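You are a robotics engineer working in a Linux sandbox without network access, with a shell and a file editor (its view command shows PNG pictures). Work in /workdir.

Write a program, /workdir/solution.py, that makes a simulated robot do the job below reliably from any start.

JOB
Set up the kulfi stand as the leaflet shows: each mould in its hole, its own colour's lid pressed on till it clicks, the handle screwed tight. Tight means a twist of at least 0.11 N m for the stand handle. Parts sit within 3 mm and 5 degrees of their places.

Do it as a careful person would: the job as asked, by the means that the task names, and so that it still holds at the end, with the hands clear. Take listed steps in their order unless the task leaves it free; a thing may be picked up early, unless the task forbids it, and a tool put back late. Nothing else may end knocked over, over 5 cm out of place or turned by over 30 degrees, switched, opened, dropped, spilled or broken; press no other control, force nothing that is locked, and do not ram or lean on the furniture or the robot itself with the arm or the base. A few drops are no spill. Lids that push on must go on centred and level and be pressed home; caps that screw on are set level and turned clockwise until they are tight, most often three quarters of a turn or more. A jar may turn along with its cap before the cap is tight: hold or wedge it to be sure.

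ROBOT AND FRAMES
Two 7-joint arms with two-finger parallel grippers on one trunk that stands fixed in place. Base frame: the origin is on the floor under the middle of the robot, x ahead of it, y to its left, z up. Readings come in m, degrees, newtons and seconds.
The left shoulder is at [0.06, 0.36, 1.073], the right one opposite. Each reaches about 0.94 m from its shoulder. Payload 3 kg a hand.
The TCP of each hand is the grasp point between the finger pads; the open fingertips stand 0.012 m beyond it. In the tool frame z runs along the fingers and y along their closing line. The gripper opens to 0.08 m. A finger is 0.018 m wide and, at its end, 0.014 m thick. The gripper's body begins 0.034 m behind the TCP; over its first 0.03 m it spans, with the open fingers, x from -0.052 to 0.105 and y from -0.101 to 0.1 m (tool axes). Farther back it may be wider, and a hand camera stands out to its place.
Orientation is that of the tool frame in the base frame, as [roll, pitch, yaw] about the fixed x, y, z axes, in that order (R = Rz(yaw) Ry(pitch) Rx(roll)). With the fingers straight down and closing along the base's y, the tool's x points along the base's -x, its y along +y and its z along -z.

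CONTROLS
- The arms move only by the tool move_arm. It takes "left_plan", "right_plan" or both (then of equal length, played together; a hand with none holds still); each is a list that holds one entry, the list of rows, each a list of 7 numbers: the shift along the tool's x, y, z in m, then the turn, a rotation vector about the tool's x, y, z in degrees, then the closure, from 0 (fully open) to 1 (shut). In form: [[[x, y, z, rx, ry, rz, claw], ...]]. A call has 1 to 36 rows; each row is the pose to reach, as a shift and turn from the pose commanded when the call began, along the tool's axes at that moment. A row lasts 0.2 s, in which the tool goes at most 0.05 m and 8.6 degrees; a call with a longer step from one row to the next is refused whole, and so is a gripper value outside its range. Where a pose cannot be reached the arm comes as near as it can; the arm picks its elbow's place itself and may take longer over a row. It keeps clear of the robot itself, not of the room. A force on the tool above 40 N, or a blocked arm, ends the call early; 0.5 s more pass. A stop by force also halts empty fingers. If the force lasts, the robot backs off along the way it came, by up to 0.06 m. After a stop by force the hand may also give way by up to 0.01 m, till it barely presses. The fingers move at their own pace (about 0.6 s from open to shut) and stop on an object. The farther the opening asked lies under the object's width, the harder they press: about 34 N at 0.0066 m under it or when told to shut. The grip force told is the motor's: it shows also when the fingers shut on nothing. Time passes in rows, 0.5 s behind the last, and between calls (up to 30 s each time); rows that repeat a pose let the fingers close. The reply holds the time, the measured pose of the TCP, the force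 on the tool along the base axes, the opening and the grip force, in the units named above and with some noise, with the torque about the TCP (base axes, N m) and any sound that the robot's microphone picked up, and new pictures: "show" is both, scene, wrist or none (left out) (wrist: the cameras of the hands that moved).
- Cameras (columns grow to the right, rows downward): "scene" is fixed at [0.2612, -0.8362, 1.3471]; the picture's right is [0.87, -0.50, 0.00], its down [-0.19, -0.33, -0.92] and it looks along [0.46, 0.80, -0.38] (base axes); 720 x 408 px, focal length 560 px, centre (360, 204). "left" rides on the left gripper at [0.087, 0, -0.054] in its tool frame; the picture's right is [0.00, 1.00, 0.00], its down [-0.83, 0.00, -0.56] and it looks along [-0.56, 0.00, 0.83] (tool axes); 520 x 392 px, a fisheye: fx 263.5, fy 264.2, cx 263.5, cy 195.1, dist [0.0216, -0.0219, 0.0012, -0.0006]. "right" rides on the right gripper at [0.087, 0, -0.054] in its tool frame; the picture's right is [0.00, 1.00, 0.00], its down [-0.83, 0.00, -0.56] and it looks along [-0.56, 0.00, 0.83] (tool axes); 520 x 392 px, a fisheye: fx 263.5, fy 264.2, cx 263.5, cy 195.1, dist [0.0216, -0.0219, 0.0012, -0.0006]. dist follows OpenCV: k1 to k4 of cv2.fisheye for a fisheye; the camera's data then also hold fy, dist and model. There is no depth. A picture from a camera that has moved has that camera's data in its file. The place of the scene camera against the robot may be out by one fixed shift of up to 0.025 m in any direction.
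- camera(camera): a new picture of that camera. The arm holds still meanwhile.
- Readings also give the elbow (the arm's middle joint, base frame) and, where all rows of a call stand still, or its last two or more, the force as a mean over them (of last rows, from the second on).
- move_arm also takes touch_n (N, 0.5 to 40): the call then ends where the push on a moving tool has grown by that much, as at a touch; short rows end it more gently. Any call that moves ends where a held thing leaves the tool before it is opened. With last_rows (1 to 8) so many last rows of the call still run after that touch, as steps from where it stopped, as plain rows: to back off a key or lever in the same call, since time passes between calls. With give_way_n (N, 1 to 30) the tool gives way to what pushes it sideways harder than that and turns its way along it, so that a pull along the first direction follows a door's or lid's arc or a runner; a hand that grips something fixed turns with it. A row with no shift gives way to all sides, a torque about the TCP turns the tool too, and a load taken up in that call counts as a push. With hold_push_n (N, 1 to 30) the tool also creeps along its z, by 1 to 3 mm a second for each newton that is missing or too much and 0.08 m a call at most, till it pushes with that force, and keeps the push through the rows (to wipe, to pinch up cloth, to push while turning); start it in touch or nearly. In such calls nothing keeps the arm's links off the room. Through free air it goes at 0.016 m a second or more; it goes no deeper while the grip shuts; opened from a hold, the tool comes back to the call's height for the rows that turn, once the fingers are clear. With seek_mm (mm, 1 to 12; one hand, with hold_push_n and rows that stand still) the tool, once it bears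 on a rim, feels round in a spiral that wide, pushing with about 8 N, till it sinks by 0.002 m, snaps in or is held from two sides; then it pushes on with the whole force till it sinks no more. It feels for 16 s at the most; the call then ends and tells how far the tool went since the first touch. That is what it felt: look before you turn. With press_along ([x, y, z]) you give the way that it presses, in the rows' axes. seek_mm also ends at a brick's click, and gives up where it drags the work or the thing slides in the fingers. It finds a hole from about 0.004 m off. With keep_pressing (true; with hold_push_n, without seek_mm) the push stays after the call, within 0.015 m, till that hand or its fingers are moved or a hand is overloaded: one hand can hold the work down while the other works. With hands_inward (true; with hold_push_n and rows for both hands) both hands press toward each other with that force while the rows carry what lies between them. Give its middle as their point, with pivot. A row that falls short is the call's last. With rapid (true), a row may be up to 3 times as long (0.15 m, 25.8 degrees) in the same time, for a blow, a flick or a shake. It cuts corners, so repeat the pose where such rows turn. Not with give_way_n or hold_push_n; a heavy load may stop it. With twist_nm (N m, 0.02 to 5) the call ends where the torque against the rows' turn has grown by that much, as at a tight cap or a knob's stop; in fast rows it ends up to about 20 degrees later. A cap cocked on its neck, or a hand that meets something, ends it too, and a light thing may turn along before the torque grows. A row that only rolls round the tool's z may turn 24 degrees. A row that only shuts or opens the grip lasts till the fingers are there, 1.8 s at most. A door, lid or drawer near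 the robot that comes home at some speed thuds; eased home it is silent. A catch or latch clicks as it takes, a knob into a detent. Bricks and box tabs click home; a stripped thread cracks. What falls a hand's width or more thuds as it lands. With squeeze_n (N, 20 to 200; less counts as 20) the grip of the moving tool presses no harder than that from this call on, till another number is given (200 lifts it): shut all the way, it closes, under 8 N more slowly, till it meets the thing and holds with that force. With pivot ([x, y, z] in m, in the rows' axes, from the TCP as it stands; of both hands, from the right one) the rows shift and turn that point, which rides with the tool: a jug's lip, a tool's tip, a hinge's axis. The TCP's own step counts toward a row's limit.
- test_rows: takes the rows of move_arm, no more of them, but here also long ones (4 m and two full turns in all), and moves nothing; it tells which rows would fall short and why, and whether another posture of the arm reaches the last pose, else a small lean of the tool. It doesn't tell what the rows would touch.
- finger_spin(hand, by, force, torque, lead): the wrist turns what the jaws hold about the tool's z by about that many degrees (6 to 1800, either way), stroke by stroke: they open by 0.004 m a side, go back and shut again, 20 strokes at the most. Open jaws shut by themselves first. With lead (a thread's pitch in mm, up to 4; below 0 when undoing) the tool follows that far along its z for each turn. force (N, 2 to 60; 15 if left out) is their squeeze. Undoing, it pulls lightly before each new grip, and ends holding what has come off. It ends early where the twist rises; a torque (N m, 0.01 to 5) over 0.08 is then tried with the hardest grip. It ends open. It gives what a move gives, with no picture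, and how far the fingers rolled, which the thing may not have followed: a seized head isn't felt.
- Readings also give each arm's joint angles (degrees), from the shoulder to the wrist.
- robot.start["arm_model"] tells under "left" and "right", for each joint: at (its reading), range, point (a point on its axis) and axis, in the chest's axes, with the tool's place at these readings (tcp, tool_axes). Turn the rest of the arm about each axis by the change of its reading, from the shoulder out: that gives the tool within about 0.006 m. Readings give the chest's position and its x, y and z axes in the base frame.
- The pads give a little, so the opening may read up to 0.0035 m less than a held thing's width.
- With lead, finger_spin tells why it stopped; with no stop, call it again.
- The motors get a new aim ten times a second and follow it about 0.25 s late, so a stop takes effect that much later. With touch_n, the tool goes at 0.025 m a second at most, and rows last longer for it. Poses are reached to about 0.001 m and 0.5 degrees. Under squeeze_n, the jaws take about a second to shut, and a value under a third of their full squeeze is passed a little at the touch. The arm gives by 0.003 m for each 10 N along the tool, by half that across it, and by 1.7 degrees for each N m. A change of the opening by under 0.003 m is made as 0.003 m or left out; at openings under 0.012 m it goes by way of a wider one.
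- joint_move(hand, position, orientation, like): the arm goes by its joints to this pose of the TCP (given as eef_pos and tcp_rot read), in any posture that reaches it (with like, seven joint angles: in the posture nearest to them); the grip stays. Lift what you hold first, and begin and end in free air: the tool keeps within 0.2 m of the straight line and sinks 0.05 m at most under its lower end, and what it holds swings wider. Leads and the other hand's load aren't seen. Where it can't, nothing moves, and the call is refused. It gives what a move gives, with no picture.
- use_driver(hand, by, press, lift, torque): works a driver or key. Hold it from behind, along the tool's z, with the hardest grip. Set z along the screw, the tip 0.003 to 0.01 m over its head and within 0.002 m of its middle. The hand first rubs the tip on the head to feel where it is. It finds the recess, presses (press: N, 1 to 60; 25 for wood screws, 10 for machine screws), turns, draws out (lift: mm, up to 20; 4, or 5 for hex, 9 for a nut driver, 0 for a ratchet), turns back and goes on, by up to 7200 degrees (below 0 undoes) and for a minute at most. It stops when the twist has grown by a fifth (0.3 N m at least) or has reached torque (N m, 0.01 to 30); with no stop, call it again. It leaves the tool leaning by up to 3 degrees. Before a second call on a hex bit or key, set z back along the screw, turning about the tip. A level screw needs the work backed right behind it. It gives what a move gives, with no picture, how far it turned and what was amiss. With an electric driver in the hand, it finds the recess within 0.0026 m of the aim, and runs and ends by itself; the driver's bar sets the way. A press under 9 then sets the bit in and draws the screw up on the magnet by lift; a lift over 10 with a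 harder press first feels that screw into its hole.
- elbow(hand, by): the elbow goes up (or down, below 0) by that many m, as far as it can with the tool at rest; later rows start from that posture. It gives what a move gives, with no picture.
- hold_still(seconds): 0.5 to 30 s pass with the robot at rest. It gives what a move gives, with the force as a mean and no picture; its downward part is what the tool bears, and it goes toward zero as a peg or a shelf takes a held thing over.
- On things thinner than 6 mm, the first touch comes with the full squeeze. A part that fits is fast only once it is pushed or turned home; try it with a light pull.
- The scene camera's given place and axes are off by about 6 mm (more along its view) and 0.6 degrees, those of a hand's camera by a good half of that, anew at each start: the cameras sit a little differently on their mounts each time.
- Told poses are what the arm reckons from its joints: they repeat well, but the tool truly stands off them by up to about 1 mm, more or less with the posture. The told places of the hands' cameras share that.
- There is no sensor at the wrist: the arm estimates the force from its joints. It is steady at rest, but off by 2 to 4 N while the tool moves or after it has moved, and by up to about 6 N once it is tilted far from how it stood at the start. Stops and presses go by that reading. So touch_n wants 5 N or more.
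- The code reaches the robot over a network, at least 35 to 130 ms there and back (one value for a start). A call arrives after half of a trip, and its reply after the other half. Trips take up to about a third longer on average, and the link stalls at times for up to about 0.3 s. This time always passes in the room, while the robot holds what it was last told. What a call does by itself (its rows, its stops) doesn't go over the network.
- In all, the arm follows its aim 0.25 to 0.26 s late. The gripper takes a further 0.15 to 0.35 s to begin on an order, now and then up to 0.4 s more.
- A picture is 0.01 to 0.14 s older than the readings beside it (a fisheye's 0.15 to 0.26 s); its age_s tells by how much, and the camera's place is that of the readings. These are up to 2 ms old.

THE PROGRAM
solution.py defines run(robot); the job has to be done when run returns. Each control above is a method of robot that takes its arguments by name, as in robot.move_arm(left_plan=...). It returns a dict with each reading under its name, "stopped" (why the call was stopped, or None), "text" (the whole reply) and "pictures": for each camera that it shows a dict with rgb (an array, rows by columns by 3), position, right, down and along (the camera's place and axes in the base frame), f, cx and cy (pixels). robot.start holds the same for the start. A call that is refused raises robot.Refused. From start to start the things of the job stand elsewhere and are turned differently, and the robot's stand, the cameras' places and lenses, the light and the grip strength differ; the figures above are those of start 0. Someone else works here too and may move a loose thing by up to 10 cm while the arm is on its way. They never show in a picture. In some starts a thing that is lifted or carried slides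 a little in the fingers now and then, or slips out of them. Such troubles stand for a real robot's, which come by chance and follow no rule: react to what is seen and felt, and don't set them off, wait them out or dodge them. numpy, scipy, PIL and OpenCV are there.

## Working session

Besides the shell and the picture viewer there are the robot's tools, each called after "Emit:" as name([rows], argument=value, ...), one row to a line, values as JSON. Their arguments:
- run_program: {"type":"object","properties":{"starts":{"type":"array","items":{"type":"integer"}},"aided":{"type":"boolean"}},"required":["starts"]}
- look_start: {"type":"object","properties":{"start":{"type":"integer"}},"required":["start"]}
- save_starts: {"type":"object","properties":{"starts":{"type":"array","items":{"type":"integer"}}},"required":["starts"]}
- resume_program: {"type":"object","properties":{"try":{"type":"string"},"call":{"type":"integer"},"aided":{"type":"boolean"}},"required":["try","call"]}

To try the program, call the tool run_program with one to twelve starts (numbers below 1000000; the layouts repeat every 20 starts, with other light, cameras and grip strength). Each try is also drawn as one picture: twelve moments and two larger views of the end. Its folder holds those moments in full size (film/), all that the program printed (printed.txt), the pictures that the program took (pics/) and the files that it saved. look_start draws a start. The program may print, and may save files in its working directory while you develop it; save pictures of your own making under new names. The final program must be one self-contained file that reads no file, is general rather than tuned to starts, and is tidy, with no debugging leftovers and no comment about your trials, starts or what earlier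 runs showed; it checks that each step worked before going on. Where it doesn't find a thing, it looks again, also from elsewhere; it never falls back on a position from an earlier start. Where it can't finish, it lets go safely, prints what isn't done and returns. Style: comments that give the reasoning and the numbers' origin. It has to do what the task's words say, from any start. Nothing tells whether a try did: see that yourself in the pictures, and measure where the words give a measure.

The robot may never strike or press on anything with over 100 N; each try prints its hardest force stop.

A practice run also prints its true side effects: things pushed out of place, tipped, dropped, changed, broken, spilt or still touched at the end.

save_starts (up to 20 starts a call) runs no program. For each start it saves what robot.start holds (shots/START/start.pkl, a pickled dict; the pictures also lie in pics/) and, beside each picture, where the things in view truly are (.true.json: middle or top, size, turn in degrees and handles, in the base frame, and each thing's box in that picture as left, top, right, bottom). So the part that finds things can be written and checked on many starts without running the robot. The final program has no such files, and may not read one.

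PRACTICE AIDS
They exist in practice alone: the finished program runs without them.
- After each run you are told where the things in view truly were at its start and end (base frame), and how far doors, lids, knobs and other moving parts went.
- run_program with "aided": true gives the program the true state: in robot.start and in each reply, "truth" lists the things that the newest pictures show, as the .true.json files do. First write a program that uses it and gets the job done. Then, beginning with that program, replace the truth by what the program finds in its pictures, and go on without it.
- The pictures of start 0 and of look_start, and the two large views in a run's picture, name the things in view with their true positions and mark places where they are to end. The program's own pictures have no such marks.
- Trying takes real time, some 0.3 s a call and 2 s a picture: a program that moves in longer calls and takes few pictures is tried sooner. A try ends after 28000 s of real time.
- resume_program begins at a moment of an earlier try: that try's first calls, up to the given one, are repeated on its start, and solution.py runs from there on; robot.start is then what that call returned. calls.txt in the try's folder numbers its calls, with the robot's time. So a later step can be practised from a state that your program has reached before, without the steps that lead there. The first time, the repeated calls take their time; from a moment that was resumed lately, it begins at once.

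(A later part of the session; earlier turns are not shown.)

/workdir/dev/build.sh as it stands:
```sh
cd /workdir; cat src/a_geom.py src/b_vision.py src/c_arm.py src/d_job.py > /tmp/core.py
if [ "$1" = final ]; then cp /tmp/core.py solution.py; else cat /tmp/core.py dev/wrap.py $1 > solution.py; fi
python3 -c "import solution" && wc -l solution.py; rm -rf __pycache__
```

View /workdir/v/a.png

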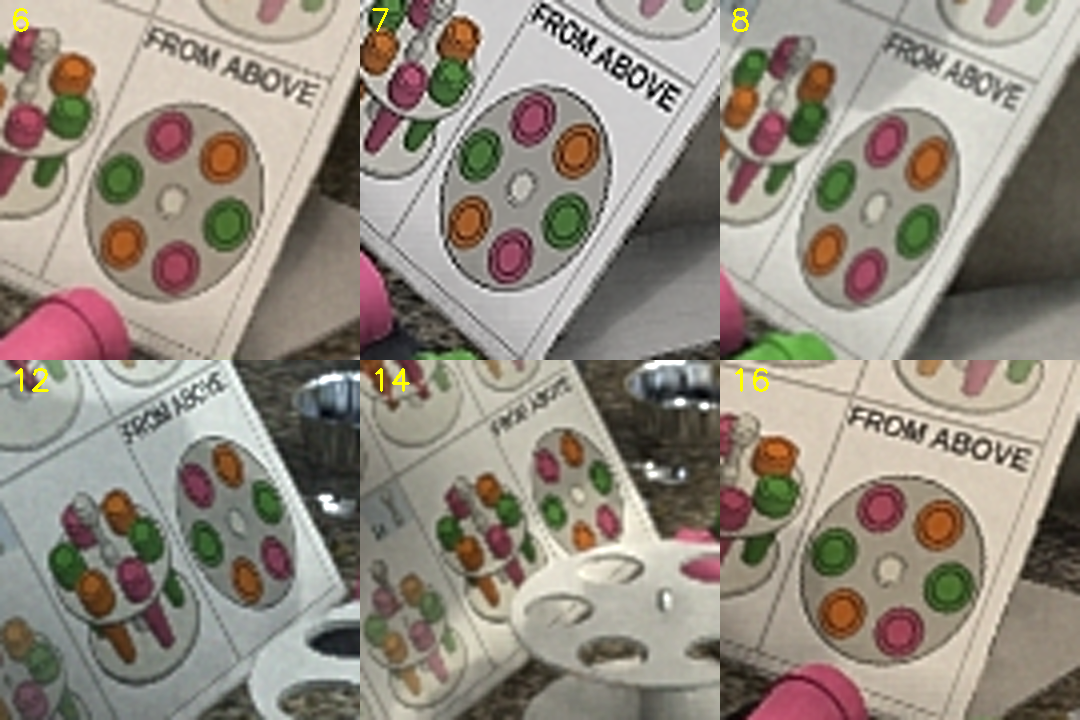

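```bash
cd /workdir; sh dev/build.sh
```

```text
1266 solution.py
```

Emit:
run_program(starts=[103,104,106,109,110,111,115,117,118,119,127,113], aided=true)

```text
start 103: the program ran to its end; ended at 564 s after 267 calls; force stops 0; side effects: none; picture: runs/012_start103/film.png
truly, at the start (base frame, m): kulfi stand middle [0.682, -0.051, 0.907], turned -90.0 degrees; green kulfi mould middle [0.733, 0.26, 0.882], turned -88.0 degrees; orange kulfi mould middle [0.733, 0.18, 0.882], turned -88.0 degrees; pink kulfi mould middle [0.733, 0.1, 0.882], turned -88.0 degrees; green kulfi mould middle [0.732, -0.32, 0.882], turned -88.0 degrees; orange kulfi mould middle [0.732, -0.4, 0.882], turned -88.0 degrees; pink kulfi mould middle [0.732, -0.24, 0.882], turned -88.0 degrees; green mould lid middle [0.628, 0.1, 0.873], turned 180.0 degrees; orange mould lid middle [0.628, 0.26, 0.873], turned 180.0 degrees; pink mould lid middle [0.628, 0.18, 0.873], turned 180.0 degrees; green mould lid middle [0.628, -0.32, 0.873], turned 180.0 degrees; orange mould lid middle [0.628, -0.4, 0.873], turned 180.0 degrees; pink mould lid middle [0.628, -0.24, 0.873], turned 180.0 degrees; stand handle middle [0.685, -0.527, 0.902], turned 164.0 degrees; blue tray middle [0.69, 0.18, 0.866], turned -90.0 degrees; kitchen scale tare button middle [0.614, 0.375, 0.879], slid to -0.0 (shut 0.0, open 0.002)
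truly, at the end (base frame, m): kulfi stand middle [0.681, -0.05, 0.907], turned -88.0 degrees; green kulfi mould middle [0.682, -0.11, 0.916], turned 129.0 degrees; orange kulfi mould middle [0.734, -0.078, 0.916], turned 159.0 degrees; pink kulfi mould middle [0.731, -0.019, 0.916], turned 127.0 degrees; green kulfi mould middle [0.679, 0.009, 0.916], turned 93.0 degrees; orange kulfi mould middle [0.628, -0.023, 0.916], turned 48.0 degrees; pink kulfi mould middle [0.629, -0.081, 0.916], turned 72.0 degrees; green mould lid middle [0.679, 0.009, 0.955], turned -162.0 degrees; orange mould lid middle [0.628, -0.023, 0.955], turned -133.0 degrees; pink mould lid middle [0.629, -0.081, 0.955], turned 139.0 degrees; green mould lid middle [0.682, -0.11, 0.955], turned -161.0 degrees; orange mould lid middle [0.734, -0.078, 0.955], turned -127.0 degrees; pink mould lid middle [0.731, -0.019, 0.955], turned 119.0 degrees; stand handle middle [0.681, -0.05, 0.98], turned -167.0 degrees; grey tray middle [0.69, -0.32, 0.866], turned -90.0 degrees; blue tray middle [0.69, 0.18, 0.866], turned -90.0 degrees
truly, parts that move: kitchen scale tare button slides from 0 (shut) to 2 (open) mm: -0 at the start, -0 to -0 on the way, -0 at the end
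564 {0: 'lid', 5: 'lid', 4: 'lid', 3: 'lid', 2: 'lid', 1: 'lid', None: 'handle'} {0, 1, 2, 3, 4, 5} True

start 104: the program ran to its end; ended at 577 s after 283 calls; force stops 0; side effects: none; picture: runs/012_start104/film.png
truly, at the start (base frame, m): kulfi stand middle [0.69, 0.033, 0.907], turned -96.0 degrees; green kulfi mould middle [0.722, 0.363, 0.882], turned -89.0 degrees; orange kulfi mould middle [0.72, 0.283, 0.882], turned -89.0 degrees; pink kulfi mould middle [0.717, 0.203, 0.882], turned -89.0 degrees; green kulfi mould middle [0.729, -0.209, 0.882], turned -86.0 degrees; orange kulfi mould middle [0.731, -0.289, 0.882], turned -86.0 degrees; pink kulfi mould middle [0.728, -0.129, 0.882], turned -86.0 degrees; green mould lid middle [0.613, 0.206, 0.873], turned 178.0 degrees; orange mould lid middle [0.618, 0.366, 0.873], turned 178.0 degrees; pink mould lid middle [0.615, 0.286, 0.873], turned 178.0 degrees; green mould lid middle [0.625, -0.211, 0.873], turned -179.0 degrees; orange mould lid middle [0.626, -0.291, 0.873], turned -179.0 degrees; pink mould lid middle [0.623, -0.131, 0.873], turned -179.0 degrees; stand handle middle [0.688, -0.403, 0.902], turned 162.0 degrees; blue tray middle [0.677, 0.284, 0.866], turned -92.0 degrees; grey tray middle [0.687, -0.21, 0.866], turned -89.0 degrees
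truly, at the end (base frame, m): kulfi stand middle [0.689, 0.036, 0.907], turned -91.0 degrees; green kulfi mould middle [0.686, -0.024, 0.916], turned 139.0 degrees; orange kulfi mould middle [0.739, 0.005, 0.916], turned 155.0 degrees; pink kulfi mould middle [0.635, 0.008, 0.916], turned 104.0 degrees; green kulfi mould middle [0.691, 0.096, 0.916], turned 91.0 degrees; orange kulfi mould middle [0.638, 0.067, 0.916], turned 55.0 degrees; pink kulfi mould middle [0.741, 0.065, 0.916], turned 82.0 degrees; green mould lid middle [0.691, 0.096, 0.955], turned -177.0 degrees; orange mould lid middle [0.638, 0.067, 0.955], turned -133.0 degrees; pink mould lid middle [0.741, 0.065, 0.955], turned 127.0 degrees; green mould lid middle [0.686, -0.024, 0.955], turned -164.0 degrees; orange mould lid middle [0.739, 0.005, 0.955], turned -130.0 degrees; pink mould lid middle [0.635, 0.008, 0.955], turned 117.0 degrees; stand handle middle [0.689, 0.036, 0.98], turned -163.0 degrees; blue tray middle [0.677, 0.284, 0.866], turned -92.0 degrees; kitchen scale tare button middle [0.614, 0.475, 0.879], slid to -0.0 (shut 0.0, open 0.002)
truly, parts that move: kitchen scale tare button slides from 0 (shut) to 2 (open) mm: -0 at the start, -0 to -0 on the way, -0 at the end
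577 {0: 'lid', 5: 'lid', 4: 'lid', 3: 'lid', 2: 'lid', 1: 'lid', None: 'handle'} {0, 1, 2, 3, 4, 5} True

start 106: the program ran to its end; ended at 570 s after 267 calls; force stops 0; side effects: none; picture: runs/012_start106/film.png
truly, at the start (base frame, m): kulfi stand middle [0.681, -0.074, 0.907], turned -86.0 degrees; green kulfi mould middle [0.731, 0.247, 0.882], turned -89.0 degrees; orange kulfi mould middle [0.73, 0.167, 0.882], turned -89.0 degrees; pink kulfi mould middle [0.728, 0.087, 0.882], turned -89.0 degrees; green kulfi mould middle [0.725, -0.318, 0.882], turned -91.0 degrees; orange kulfi mould middle [0.72, -0.398, 0.882], turned -91.0 degrees; pink kulfi mould middle [0.729, -0.238, 0.882], turned -91.0 degrees; green mould lid middle [0.624, 0.089, 0.873], turned 179.0 degrees; orange mould lid middle [0.627, 0.249, 0.873], turned 179.0 degrees; pink mould lid middle [0.625, 0.169, 0.873], turned 179.0 degrees; green mould lid middle [0.62, -0.312, 0.873], turned 177.0 degrees; orange mould lid middle [0.616, -0.392, 0.873], turned 177.0 degrees; pink mould lid middle [0.625, -0.232, 0.873], turned 177.0 degrees; stand handle middle [0.696, -0.498, 0.902], turned 170.0 degrees; blue tray middle [0.687, 0.168, 0.866], turned -91.0 degrees; kitchen scale tare button middle [0.614, 0.375, 0.879], slid to -0.0 (shut 0.0, open 0.002)
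truly, at the end (base frame, m): kulfi stand middle [0.681, -0.075, 0.907], turned -87.0 degrees; green kulfi mould middle [0.684, -0.134, 0.916], turned 126.0 degrees; orange kulfi mould middle [0.734, -0.102, 0.916], turned 161.0 degrees; pink kulfi mould middle [0.731, -0.041, 0.916], turned 127.0 degrees; green kulfi mould middle [0.677, -0.015, 0.916], turned 89.0 degrees; orange kulfi mould middle [0.627, -0.047, 0.916], turned 53.0 degrees; pink kulfi mould middle [0.63, -0.108, 0.916], turned 66.0 degrees; green mould lid middle [0.677, -0.015, 0.955], turned -167.0 degrees; orange mould lid middle [0.627, -0.047, 0.955], turned -127.0 degrees; pink mould lid middle [0.63, -0.108, 0.955], turned 135.0 degrees; green mould lid middle [0.684, -0.134, 0.955], turned -168.0 degrees; orange mould lid middle [0.734, -0.102, 0.955], turned -127.0 degrees; pink mould lid middle [0.731, -0.041, 0.955], turned 102.0 degrees; stand handle middle [0.681, -0.075, 0.98], turned -159.0 degrees; blue tray middle [0.687, 0.168, 0.866], turned -91.0 degrees; grey tray middle [0.682, -0.316, 0.866], turned -93.0 degrees
truly, parts that move: kitchen scale tare button slides from 0 (shut) to 2 (open) mm: -0 at the start, -0 to -0 on the way, -0 at the end
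570 {0: 'lid', 5: 'lid', 4: 'lid', 3: 'lid', 2: 'lid', 1: 'lid', None: 'handle'} {0, 1, 2, 3, 4, 5} True

start 109: the program ran to its end; ended at 620 s after 291 calls; force stops 0; side effects: none; picture: runs/012_start109/film.png
truly, at the start (base frame, m): kulfi stand middle [0.627, -0.005, 0.907], turned -88.0 degrees; green kulfi mould middle [0.675, 0.316, 0.882], turned -86.0 degrees; orange kulfi mould middle [0.677, 0.236, 0.882], turned -86.0 degrees; pink kulfi mould middle [0.679, 0.157, 0.882], turned -86.0 degrees; green kulfi mould middle [0.674, -0.257, 0.882], turned -90.0 degrees; orange kulfi mould middle [0.67, -0.337, 0.882], turned -90.0 degrees; pink kulfi mould middle [0.678, -0.177, 0.882], turned -90.0 degrees; green mould lid middle [0.574, 0.154, 0.873], turned -179.0 degrees; orange mould lid middle [0.571, 0.314, 0.873], turned -179.0 degrees; pink mould lid middle [0.573, 0.234, 0.873], turned -179.0 degrees; green mould lid middle [0.57, -0.252, 0.873], turned 177.0 degrees; orange mould lid middle [0.566, -0.332, 0.873], turned 177.0 degrees; pink mould lid middle [0.574, -0.172, 0.873], turned 177.0 degrees; stand handle middle [0.667, -0.472, 0.902], turned -164.0 degrees; grey tray middle [0.632, -0.255, 0.866], turned -93.0 degrees; kitchen scale tare button middle [0.564, 0.425, 0.879], slid to -0.0 (shut 0.0, open 0.002)
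truly, at the end (base frame, m): kulfi stand middle [0.625, -0.004, 0.907], turned -83.0 degrees; green kulfi mould middle [0.631, -0.064, 0.916], turned 136.0 degrees; orange kulfi mould middle [0.679, -0.027, 0.916], turned 160.0 degrees; pink kulfi mould middle [0.576, -0.04, 0.916], turned 118.0 degrees; green kulfi mould middle [0.617, 0.055, 0.916], turned 96.0 degrees; orange kulfi mould middle [0.569, 0.018, 0.916], turned 61.0 degrees; pink kulfi mould middle [0.673, 0.031, 0.916], turned 82.0 degrees; green mould lid middle [0.617, 0.055, 0.955], turned 176.0 degrees; orange mould lid middle [0.569, 0.018, 0.955], turned -123.0 degrees; pink mould lid middle [0.673, 0.031, 0.955], turned 137.0 degrees; green mould lid middle [0.631, -0.064, 0.955], turned -162.0 degrees; orange mould lid middle [0.679, -0.027, 0.955], turned -123.0 degrees; pink mould lid middle [0.576, -0.04, 0.955], turned 113.0 degrees; stand handle middle [0.625, -0.004, 0.98], turned -128.0 degrees; kitchen scale tare button middle [0.564, 0.425, 0.879], slid to -0.0 (shut 0.0, open 0.002); grey tray middle [0.632, -0.255, 0.866], turned -93.0 degrees
truly, parts that move: kitchen scale tare button slides from 0 (shut) to 2 (open) mm: -0 at the start, -0 to -0 on the way, -0 at the end
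620 {0: 'lid', 5: 'lid', 4: 'lid', 3: 'lid', 2: 'lid', 1: 'lid', None: 'handle'} {0, 1, 2, 3, 4, 5} True

start 110: the program ran to its end; ended at 596 s after 278 calls; force stops 0; side effects: none; picture: runs/012_start110/film.png
truly, at the start (base frame, m): kulfi stand middle [0.682, -0.085, 0.907], turned -96.0 degrees; green kulfi mould middle [0.732, 0.26, 0.882], turned -88.0 degrees; orange kulfi mould middle [0.732, 0.18, 0.882], turned -88.0 degrees; pink kulfi mould middle [0.732, 0.1, 0.882], turned -88.0 degrees; green kulfi mould middle [0.723, -0.328, 0.882], turned -87.0 degrees; orange kulfi mould middle [0.724, -0.408, 0.882], turned -87.0 degrees; pink kulfi mould middle [0.722, -0.248, 0.882], turned -87.0 degrees; green mould lid middle [0.628, 0.1, 0.873], turned 180.0 degrees; orange mould lid middle [0.628, 0.26, 0.873], turned -180.0 degrees; pink mould lid middle [0.628, 0.18, 0.873], turned 180.0 degrees; green mould lid middle [0.619, -0.33, 0.873], turned -179.0 degrees; orange mould lid middle [0.62, -0.41, 0.873], turned -179.0 degrees; pink mould lid middle [0.617, -0.25, 0.873], turned -179.0 degrees; stand handle middle [0.718, -0.513, 0.902], turned 169.0 degrees; blue tray middle [0.69, 0.18, 0.866], turned -90.0 degrees; grey tray middle [0.681, -0.329, 0.866], turned -89.0 degrees
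truly, at the end (base frame, m): kulfi stand middle [0.681, -0.082, 0.907], turned -99.0 degrees; green kulfi mould middle [0.67, -0.141, 0.916], turned 124.0 degrees; orange kulfi mould middle [0.727, -0.12, 0.916], turned 147.0 degrees; pink kulfi mould middle [0.737, -0.061, 0.916], turned 125.0 degrees; green kulfi mould middle [0.691, -0.023, 0.916], turned 79.0 degrees; orange kulfi mould middle [0.634, -0.043, 0.916], turned 47.0 degrees; pink kulfi mould middle [0.623, -0.103, 0.916], turned 66.0 degrees; green mould lid middle [0.691, -0.023, 0.955], turned 173.0 degrees; orange mould lid middle [0.634, -0.043, 0.955], turned -137.0 degrees; pink mould lid middle [0.623, -0.103, 0.955], turned 123.0 degrees; green mould lid middle [0.67, -0.141, 0.955], turned -171.0 degrees; orange mould lid middle [0.727, -0.12, 0.955], turned -137.0 degrees; pink mould lid middle [0.737, -0.061, 0.955], turned 105.0 degrees; stand handle middle [0.681, -0.082, 0.98], turned 175.0 degrees; blue tray middle [0.69, 0.18, 0.866], turned -90.0 degrees; grey tray middle [0.681, -0.329, 0.866], turned -89.0 degrees
truly, parts that move: kitchen scale tare button slides from 0 (shut) to 2 (open) mm: -0 at the start, -0 to -0 on the way, -0 at the end
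596 {0: 'lid', 5: 'lid', 4: 'lid', 3: 'lid', 2: 'lid', 1: 'lid', None: 'handle'} {0, 1, 2, 3, 4, 5} True

start 111: the program ran to its end; ended at 608 s after 282 calls; force stops 0; side effects: none; picture: runs/012_start111/film.png
truly, at the start (base frame, m): kulfi stand middle [0.679, -0.062, 0.907], turned -83.0 degrees; green kulfi mould middle [0.716, 0.267, 0.882], turned -86.0 degrees; orange kulfi mould middle [0.718, 0.187, 0.882], turned -86.0 degrees; pink kulfi mould middle [0.719, 0.107, 0.882], turned -86.0 degrees; green kulfi mould middle [0.732, -0.32, 0.882], turned -88.0 degrees; orange kulfi mould middle [0.732, -0.4, 0.882], turned -88.0 degrees; pink kulfi mould middle [0.732, -0.24, 0.882], turned -88.0 degrees; green mould lid middle [0.615, 0.105, 0.873], turned -179.0 degrees; orange mould lid middle [0.612, 0.265, 0.873], turned -179.0 degrees; pink mould lid middle [0.613, 0.185, 0.873], turned -179.0 degrees; green mould lid middle [0.628, -0.32, 0.873], turned 180.0 degrees; orange mould lid middle [0.628, -0.4, 0.873], turned 180.0 degrees; pink mould lid middle [0.628, -0.24, 0.873], turned 180.0 degrees; stand handle middle [0.666, -0.522, 0.902], turned -148.0 degrees; blue tray middle [0.675, 0.186, 0.866], turned -89.0 degrees; kitchen scale tare button middle [0.614, 0.375, 0.879], slid to -0.0 (shut 0.0, open 0.002)
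truly, at the end (base frame, m): kulfi stand middle [0.679, -0.06, 0.907], turned -83.0 degrees; green kulfi mould middle [0.686, -0.12, 0.916], turned 130.0 degrees; orange kulfi mould middle [0.733, -0.083, 0.916], turned 165.0 degrees; pink kulfi mould middle [0.726, -0.024, 0.916], turned 129.0 degrees; green kulfi mould middle [0.672, 0.0, 0.916], turned 96.0 degrees; orange kulfi mould middle [0.624, -0.036, 0.916], turned 61.0 degrees; pink kulfi mould middle [0.631, -0.096, 0.916], turned 68.0 degrees; green mould lid middle [0.686, -0.12, 0.955], turned -165.0 degrees; orange mould lid middle [0.624, -0.036, 0.955], turned -123.0 degrees; pink mould lid middle [0.631, -0.096, 0.955], turned 141.0 degrees; green mould lid middle [0.672, 0.0, 0.955], turned 164.0 degrees; orange mould lid middle [0.733, -0.083, 0.955], turned -120.0 degrees; pink mould lid middle [0.726, -0.024, 0.955], turned 124.0 degrees; stand handle middle [0.679, -0.06, 0.98], turned -123.0 degrees; kitchen scale tare button middle [0.614, 0.375, 0.879], slid to -0.0 (shut 0.0, open 0.002); blue tray middle [0.675, 0.187, 0.866], turned -89.0 degrees
truly, parts that move: kitchen scale tare button slides from 0 (shut) to 2 (open) mm: -0 at the start, -0 to -0 on the way, -0 at the end
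379 Setback: the right hand missed the green lid.
386 Setback: the green lid is no longer where it was.
608 {0: 'lid', 5: 'lid', 4: 'lid', 3: 'lid', 2: 'lid', 1: 'lid', None: 'handle'} {0, 1, 2, 3, 4, 5} True

start 115: the program ran to its end; ended at 610 s after 275 calls; force stops 0; side effects: none; picture: runs/012_start115/film.png
truly, at the start (base frame, m): kulfi stand middle [0.63, -0.02, 0.907], turned -87.0 degrees; green kulfi mould middle [0.67, 0.295, 0.882], turned -88.0 degrees; orange kulfi mould middle [0.669, 0.215, 0.882], turned -88.0 degrees; pink kulfi mould middle [0.668, 0.135, 0.882], turned -88.0 degrees; green kulfi mould middle [0.68, -0.281, 0.882], turned -87.0 degrees; orange kulfi mould middle [0.681, -0.36, 0.882], turned -87.0 degrees; pink kulfi mould middle [0.68, -0.201, 0.882], turned -87.0 degrees; green mould lid middle [0.563, 0.137, 0.873], turned 179.0 degrees; orange mould lid middle [0.566, 0.297, 0.873], turned 179.0 degrees; pink mould lid middle [0.564, 0.217, 0.873], turned 179.0 degrees; green mould lid middle [0.576, -0.281, 0.873], turned -180.0 degrees; orange mould lid middle [0.576, -0.361, 0.873], turned -180.0 degrees; pink mould lid middle [0.575, -0.201, 0.873], turned -180.0 degrees; stand handle middle [0.673, -0.481, 0.902], turned -173.0 degrees; grey tray middle [0.638, -0.281, 0.866], turned -90.0 degrees; blue tray middle [0.626, 0.216, 0.866], turned -91.0 degrees
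truly, at the end (base frame, m): kulfi stand middle [0.628, -0.02, 0.907], turned -86.0 degrees; green kulfi mould middle [0.632, -0.08, 0.916], turned 132.0 degrees; orange kulfi mould middle [0.681, -0.047, 0.916], turned 163.0 degrees; pink kulfi mould middle [0.578, -0.054, 0.916], turned 99.0 degrees; green kulfi mould middle [0.623, 0.039, 0.916], turned 92.0 degrees; orange kulfi mould middle [0.574, 0.006, 0.916], turned 48.0 degrees; pink kulfi mould middle [0.678, 0.013, 0.916], turned 109.0 degrees; green mould lid middle [0.623, 0.039, 0.955], turned -171.0 degrees; orange mould lid middle [0.574, 0.006, 0.955], turned -141.0 degrees; pink mould lid middle [0.678, 0.013, 0.955], turned 136.0 degrees; green mould lid middle [0.632, -0.08, 0.955], turned -146.0 degrees; orange mould lid middle [0.681, -0.047, 0.955], turned -123.0 degrees; pink mould lid middle [0.578, -0.054, 0.955], turned 121.0 degrees; stand handle middle [0.628, -0.02, 0.98], turned -141.0 degrees; grey tray middle [0.638, -0.281, 0.866], turned -90.0 degrees; blue tray middle [0.626, 0.216, 0.866], turned -91.0 degrees
truly, parts that move: kitchen scale tare button slides from 0 (shut) to 2 (open) mm: -0 at the start, -0 to -0 on the way, -0 at the end
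610 {0: 'lid', 5: 'lid', 4: 'lid', 3: 'lid', 2: 'lid', 1: 'lid', None: 'handle'} {0, 1, 2, 3, 4, 5} True

start 117: the program ran to its end; ended at 589 s after 280 calls; force stops 0; side effects: none; picture: runs/012_start117/film.png
truly, at the start (base frame, m): kulfi stand middle [0.633, 0.074, 0.907], turned -81.0 degrees; green kulfi mould middle [0.672, 0.417, 0.882], turned -86.0 degrees; orange kulfi mould middle [0.675, 0.337, 0.882], turned -86.0 degrees; pink kulfi mould middle [0.678, 0.257, 0.882], turned -86.0 degrees; green kulfi mould middle [0.679, -0.182, 0.882], turned -86.0 degrees; orange kulfi mould middle [0.681, -0.262, 0.882], turned -86.0 degrees; pink kulfi mould middle [0.677, -0.102, 0.882], turned -86.0 degrees; green mould lid middle [0.573, 0.253, 0.873], turned -178.0 degrees; orange mould lid middle [0.568, 0.413, 0.873], turned -178.0 degrees; pink mould lid middle [0.571, 0.333, 0.873], turned -178.0 degrees; green mould lid middle [0.575, -0.184, 0.873], turned -179.0 degrees; orange mould lid middle [0.577, -0.264, 0.873], turned -179.0 degrees; pink mould lid middle [0.573, -0.104, 0.873], turned -179.0 degrees; stand handle middle [0.605, -0.361, 0.902], turned 180.0 degrees; kitchen scale tare button middle [0.564, 0.525, 0.879], slid to -0.0 (shut 0.0, open 0.002); blue tray middle [0.633, 0.335, 0.866], turned -88.0 degrees
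truly, at the end (base frame, m): kulfi stand middle [0.631, 0.07, 0.907], turned -84.0 degrees; green kulfi mould middle [0.637, 0.01, 0.916], turned 134.0 degrees; orange kulfi mould middle [0.577, 0.095, 0.916], turned 158.0 degrees; pink kulfi mould middle [0.583, 0.035, 0.916], turned 119.0 degrees; green kulfi mould middle [0.625, 0.13, 0.916], turned 96.0 degrees; orange kulfi mould middle [0.685, 0.046, 0.916], turned 64.0 degrees; pink kulfi mould middle [0.68, 0.105, 0.916], turned 85.0 degrees; green mould lid middle [0.625, 0.13, 0.955], turned -168.0 degrees; orange mould lid middle [0.685, 0.046, 0.955], turned -119.0 degrees; pink mould lid middle [0.68, 0.105, 0.955], turned 136.0 degrees; green mould lid middle [0.637, 0.01, 0.955], turned -159.0 degrees; orange mould lid middle [0.577, 0.095, 0.955], turned -111.0 degrees; pink mould lid middle [0.583, 0.035, 0.955], turned 123.0 degrees; stand handle middle [0.631, 0.07, 0.98], turned -149.0 degrees; blue tray middle [0.633, 0.335, 0.866], turned -88.0 degrees; grey tray middle [0.637, -0.183, 0.866], turned -89.0 degrees
truly, parts that move: kitchen scale tare button slides from 0 (shut) to 2 (open) mm: -0 at the start, -0 to -0 on the way, -0 at the end
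366 Setback: the right hand missed the green lid.
589 {0: 'lid', 5: 'lid', 4: 'lid', 3: 'lid', 2: 'lid', 1: 'lid', None: 'handle'} {0, 1, 2, 3, 4, 5} True

start 118: the program ran to its end; ended at 586 s after 276 calls; force stops 0; side effects: none; picture: runs/012_start118/film.png
truly, at the start (base frame, m): kulfi stand middle [0.623, -0.121, 0.907], turned -88.0 degrees; green kulfi mould middle [0.675, 0.22, 0.882], turned -86.0 degrees; orange kulfi mould middle [0.678, 0.14, 0.882], turned -86.0 degrees; pink kulfi mould middle [0.68, 0.06, 0.882], turned -86.0 degrees; green kulfi mould middle [0.682, -0.37, 0.882], turned -88.0 degrees; orange kulfi mould middle [0.682, -0.45, 0.882], turned -88.0 degrees; pink kulfi mould middle [0.682, -0.29, 0.882], turned -88.0 degrees; green mould lid middle [0.576, 0.056, 0.873], turned -178.0 degrees; orange mould lid middle [0.571, 0.216, 0.873], turned -178.0 degrees; pink mould lid middle [0.573, 0.136, 0.873], turned -178.0 degrees; green mould lid middle [0.578, -0.37, 0.873], turned 180.0 degrees; orange mould lid middle [0.578, -0.45, 0.873], turned 180.0 degrees; pink mould lid middle [0.578, -0.29, 0.873], turned -180.0 degrees; stand handle middle [0.627, -0.572, 0.902], turned -153.0 degrees; blue tray middle [0.635, 0.138, 0.866], turned -88.0 degrees; kitchen scale tare button middle [0.564, 0.325, 0.879], slid to -0.0 (shut 0.0, open 0.002)
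truly, at the end (base frame, m): kulfi stand middle [0.621, -0.121, 0.907], turned -89.0 degrees; green kulfi mould middle [0.621, -0.181, 0.916], turned 126.0 degrees; orange kulfi mould middle [0.674, -0.15, 0.916], turned 159.0 degrees; pink kulfi mould middle [0.672, -0.091, 0.916], turned 132.0 degrees; green kulfi mould middle [0.619, -0.062, 0.916], turned 89.0 degrees; orange kulfi mould middle [0.568, -0.092, 0.916], turned 55.0 degrees; pink kulfi mould middle [0.569, -0.152, 0.916], turned 64.0 degrees; green mould lid middle [0.619, -0.062, 0.955], turned -164.0 degrees; orange mould lid middle [0.568, -0.092, 0.955], turned -128.0 degrees; pink mould lid middle [0.569, -0.152, 0.955], turned 136.0 degrees; green mould lid middle [0.621, -0.181, 0.955], turned -165.0 degrees; orange mould lid middle [0.674, -0.15, 0.955], turned -125.0 degrees; pink mould lid middle [0.672, -0.091, 0.955], turned 83.0 degrees; stand handle middle [0.621, -0.121, 0.98], turned -128.0 degrees; blue tray middle [0.635, 0.138, 0.866], turned -88.0 degrees; kitchen scale tare button middle [0.564, 0.325, 0.879], slid to -0.0 (shut 0.0, open 0.002)
truly, parts that move: kitchen scale tare button slides from 0 (shut) to 2 (open) mm: -0 at the start, -0 to -0 on the way, -0 at the end
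586 {0: 'lid', 5: 'lid', 4: 'lid', 3: 'lid', 2: 'lid', 1: 'lid', None: 'handle'} {0, 1, 2, 3, 4, 5} True

start 119: the program ran to its end; ended at 603 s after 277 calls; force stops 0; side effects: none; picture: runs/012_start119/film.png
truly, at the start (base frame, m): kulfi stand middle [0.633, 0.082, 0.907], turned -85.0 degrees; green kulfi mould middle [0.667, 0.421, 0.882], turned -87.0 degrees; orange kulfi mould middle [0.668, 0.341, 0.882], turned -87.0 degrees; pink kulfi mould middle [0.669, 0.261, 0.882], turned -87.0 degrees; green kulfi mould middle [0.671, -0.181, 0.882], turned -87.0 degrees; orange kulfi mould middle [0.672, -0.261, 0.882], turned -87.0 degrees; pink kulfi mould middle [0.67, -0.101, 0.882], turned -87.0 degrees; green mould lid middle [0.565, 0.26, 0.873], turned -179.0 degrees; orange mould lid middle [0.563, 0.42, 0.873], turned -179.0 degrees; pink mould lid middle [0.564, 0.34, 0.873], turned -179.0 degrees; green mould lid middle [0.567, -0.182, 0.873], turned -180.0 degrees; orange mould lid middle [0.567, -0.262, 0.873], turned -180.0 degrees; pink mould lid middle [0.566, -0.102, 0.873], turned -180.0 degrees; stand handle middle [0.637, -0.372, 0.902], turned 171.0 degrees; grey tray middle [0.629, -0.182, 0.866], turned -90.0 degrees; blue tray middle [0.626, 0.34, 0.866], turned -89.0 degrees
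truly, at the end (base frame, m): kulfi stand middle [0.631, 0.081, 0.907], turned -82.0 degrees; green kulfi mould middle [0.638, 0.022, 0.916], turned 145.0 degrees; orange kulfi mould middle [0.576, 0.104, 0.916], turned 158.0 degrees; pink kulfi mould middle [0.584, 0.044, 0.916], turned 125.0 degrees; green kulfi mould middle [0.623, 0.14, 0.916], turned 97.0 degrees; orange kulfi mould middle [0.686, 0.058, 0.916], turned 65.0 degrees; pink kulfi mould middle [0.678, 0.117, 0.916], turned 88.0 degrees; green mould lid middle [0.623, 0.14, 0.955], turned -172.0 degrees; orange mould lid middle [0.686, 0.058, 0.955], turned -112.0 degrees; pink mould lid middle [0.678, 0.117, 0.955], turned 138.0 degrees; green mould lid middle [0.638, 0.022, 0.955], turned -156.0 degrees; orange mould lid middle [0.576, 0.104, 0.955], turned -122.0 degrees; pink mould lid middle [0.584, 0.044, 0.955], turned 132.0 degrees; stand handle middle [0.631, 0.081, 0.98], turned -141.0 degrees; blue tray middle [0.625, 0.342, 0.866], turned -89.0 degrees; grey tray middle [0.629, -0.181, 0.866], turned -90.0 degrees
truly, parts that move: kitchen scale tare button slides from 0 (shut) to 2 (open) mm: -0 at the start, -0 to -0 on the way, -0 at the end
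350 Setback: the left hand missed the orange lid.
602 {0: 'lid', 5: 'lid', 4: 'lid', 3: 'lid', 2: 'lid', 1: 'lid', None: 'handle'} {0, 1, 2, 3, 4, 5} True

start 127: the program ran to its end; ended at 566 s after 265 calls; force stops 0; side effects: none; picture: runs/012_start127/film.png
truly, at the start (base frame, m): kulfi stand middle [0.745, 0.03, 0.907], turned -90.0 degrees; green kulfi mould middle [0.768, 0.354, 0.882], turned -85.0 degrees; orange kulfi mould middle [0.772, 0.274, 0.882], turned -85.0 degrees; pink kulfi mould middle [0.776, 0.194, 0.882], turned -85.0 degrees; green kulfi mould middle [0.77, -0.207, 0.882], turned -88.0 degrees; orange kulfi mould middle [0.769, -0.287, 0.882], turned -88.0 degrees; pink kulfi mould middle [0.771, -0.127, 0.882], turned -88.0 degrees; green mould lid middle [0.672, 0.188, 0.873], turned -177.0 degrees; orange mould lid middle [0.664, 0.348, 0.873], turned -177.0 degrees; pink mould lid middle [0.668, 0.268, 0.873], turned -177.0 degrees; green mould lid middle [0.665, -0.205, 0.873], turned 179.0 degrees; orange mould lid middle [0.664, -0.285, 0.873], turned 179.0 degrees; pink mould lid middle [0.666, -0.125, 0.873], turned 179.0 degrees; stand handle middle [0.719, -0.377, 0.902], turned 179.0 degrees; grey tray middle [0.727, -0.206, 0.866], turned -91.0 degrees; blue tray middle [0.73, 0.271, 0.866], turned -87.0 degrees
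truly, at the end (base frame, m): kulfi stand middle [0.742, 0.031, 0.907], turned -94.0 degrees; green kulfi mould middle [0.737, -0.029, 0.916], turned 126.0 degrees; orange kulfi mould middle [0.791, -0.003, 0.916], turned 144.0 degrees; pink kulfi mould middle [0.688, 0.006, 0.916], turned 112.0 degrees; green kulfi mould middle [0.746, 0.091, 0.916], turned 86.0 degrees; orange kulfi mould middle [0.693, 0.066, 0.916], turned 52.0 degrees; pink kulfi mould middle [0.795, 0.057, 0.916], turned 83.0 degrees; green mould lid middle [0.746, 0.091, 0.955], turned -172.0 degrees; orange mould lid middle [0.791, -0.003, 0.955], turned 143.0 degrees; pink mould lid middle [0.795, 0.057, 0.955], turned 128.0 degrees; green mould lid middle [0.737, -0.029, 0.955], turned -170.0 degrees; orange mould lid middle [0.693, 0.066, 0.955], turned -135.0 degrees; pink mould lid middle [0.688, 0.006, 0.955], turned 110.0 degrees; stand handle middle [0.742, 0.031, 0.98], turned -155.0 degrees; grey tray middle [0.727, -0.206, 0.866], turned -91.0 degrees; blue tray middle [0.73, 0.271, 0.866], turned -87.0 degrees
truly, parts that move: kitchen scale tare button slides from 0 (shut) to 2 (open) mm: -0 at the start, -0 to -0 on the way, -0 at the end
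566 {0: 'lid', 5: 'lid', 4: 'lid', 3: 'lid', 2: 'lid', 1: 'lid', None: 'handle'} {0, 1, 2, 3, 4, 5} True

start 113: the program ran to its end; ended at 562 s after 262 calls; force stops 0; side effects: none; picture: runs/012_start113/film.png
truly, at the start (base frame, m): kulfi stand middle [0.636, -0.032, 0.907], turned -89.0 degrees; green kulfi mould middle [0.683, 0.31, 0.882], turned -88.0 degrees; orange kulfi mould middle [0.683, 0.23, 0.882], turned -88.0 degrees; pink kulfi mould middle [0.683, 0.15, 0.882], turned -88.0 degrees; green kulfi mould middle [0.682, -0.27, 0.882], turned -88.0 degrees; orange kulfi mould middle [0.682, -0.35, 0.882], turned -88.0 degrees; pink kulfi mould middle [0.682, -0.19, 0.882], turned -88.0 degrees; green mould lid middle [0.578, 0.15, 0.873], turned 180.0 degrees; orange mould lid middle [0.578, 0.31, 0.873], turned 180.0 degrees; pink mould lid middle [0.578, 0.23, 0.873], turned 180.0 degrees; green mould lid middle [0.578, -0.27, 0.873], turned 180.0 degrees; orange mould lid middle [0.578, -0.35, 0.873], turned 180.0 degrees; pink mould lid middle [0.578, -0.19, 0.873], turned 180.0 degrees; stand handle middle [0.628, -0.478, 0.902], turned -177.0 degrees; blue tray middle [0.64, 0.23, 0.866], turned -90.0 degrees; kitchen scale tare button middle [0.564, 0.425, 0.879], slid to -0.0 (shut 0.0, open 0.002)
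truly, at the end (base frame, m): kulfi stand middle [0.635, -0.034, 0.907], turned -86.0 degrees; green kulfi mould middle [0.638, -0.094, 0.916], turned 138.0 degrees; orange kulfi mould middle [0.688, -0.061, 0.916], turned 157.0 degrees; pink kulfi mould middle [0.684, 0.0, 0.916], turned 137.0 degrees; green kulfi mould middle [0.632, 0.025, 0.916], turned 93.0 degrees; orange kulfi mould middle [0.582, -0.008, 0.916], turned 58.0 degrees; pink kulfi mould middle [0.585, -0.067, 0.916], turned 73.0 degrees; green mould lid middle [0.632, 0.025, 0.955], turned -172.0 degrees; orange mould lid middle [0.582, -0.008, 0.955], turned -127.0 degrees; pink mould lid middle [0.585, -0.067, 0.955], turned 138.0 degrees; green mould lid middle [0.638, -0.094, 0.955], turned -162.0 degrees; orange mould lid middle [0.688, -0.061, 0.955], turned -122.0 degrees; pink mould lid middle [0.684, 0.0, 0.955], turned 108.0 degrees; stand handle middle [0.635, -0.034, 0.98], turned -139.0 degrees; blue tray middle [0.64, 0.23, 0.866], turned -90.0 degrees; grey tray middle [0.64, -0.27, 0.866], turned -90.0 degrees
truly, parts that move: kitchen scale tare button slides from 0 (shut) to 2 (open) mm: -0 at the start, -0 to -0 on the way, -0 at the end
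562 {0: 'lid', 5: 'lid', 4: 'lid', 3: 'lid', 2: 'lid', 1: 'lid', None: 'handle'} {0, 1, 2, 3, 4, 5} True
```

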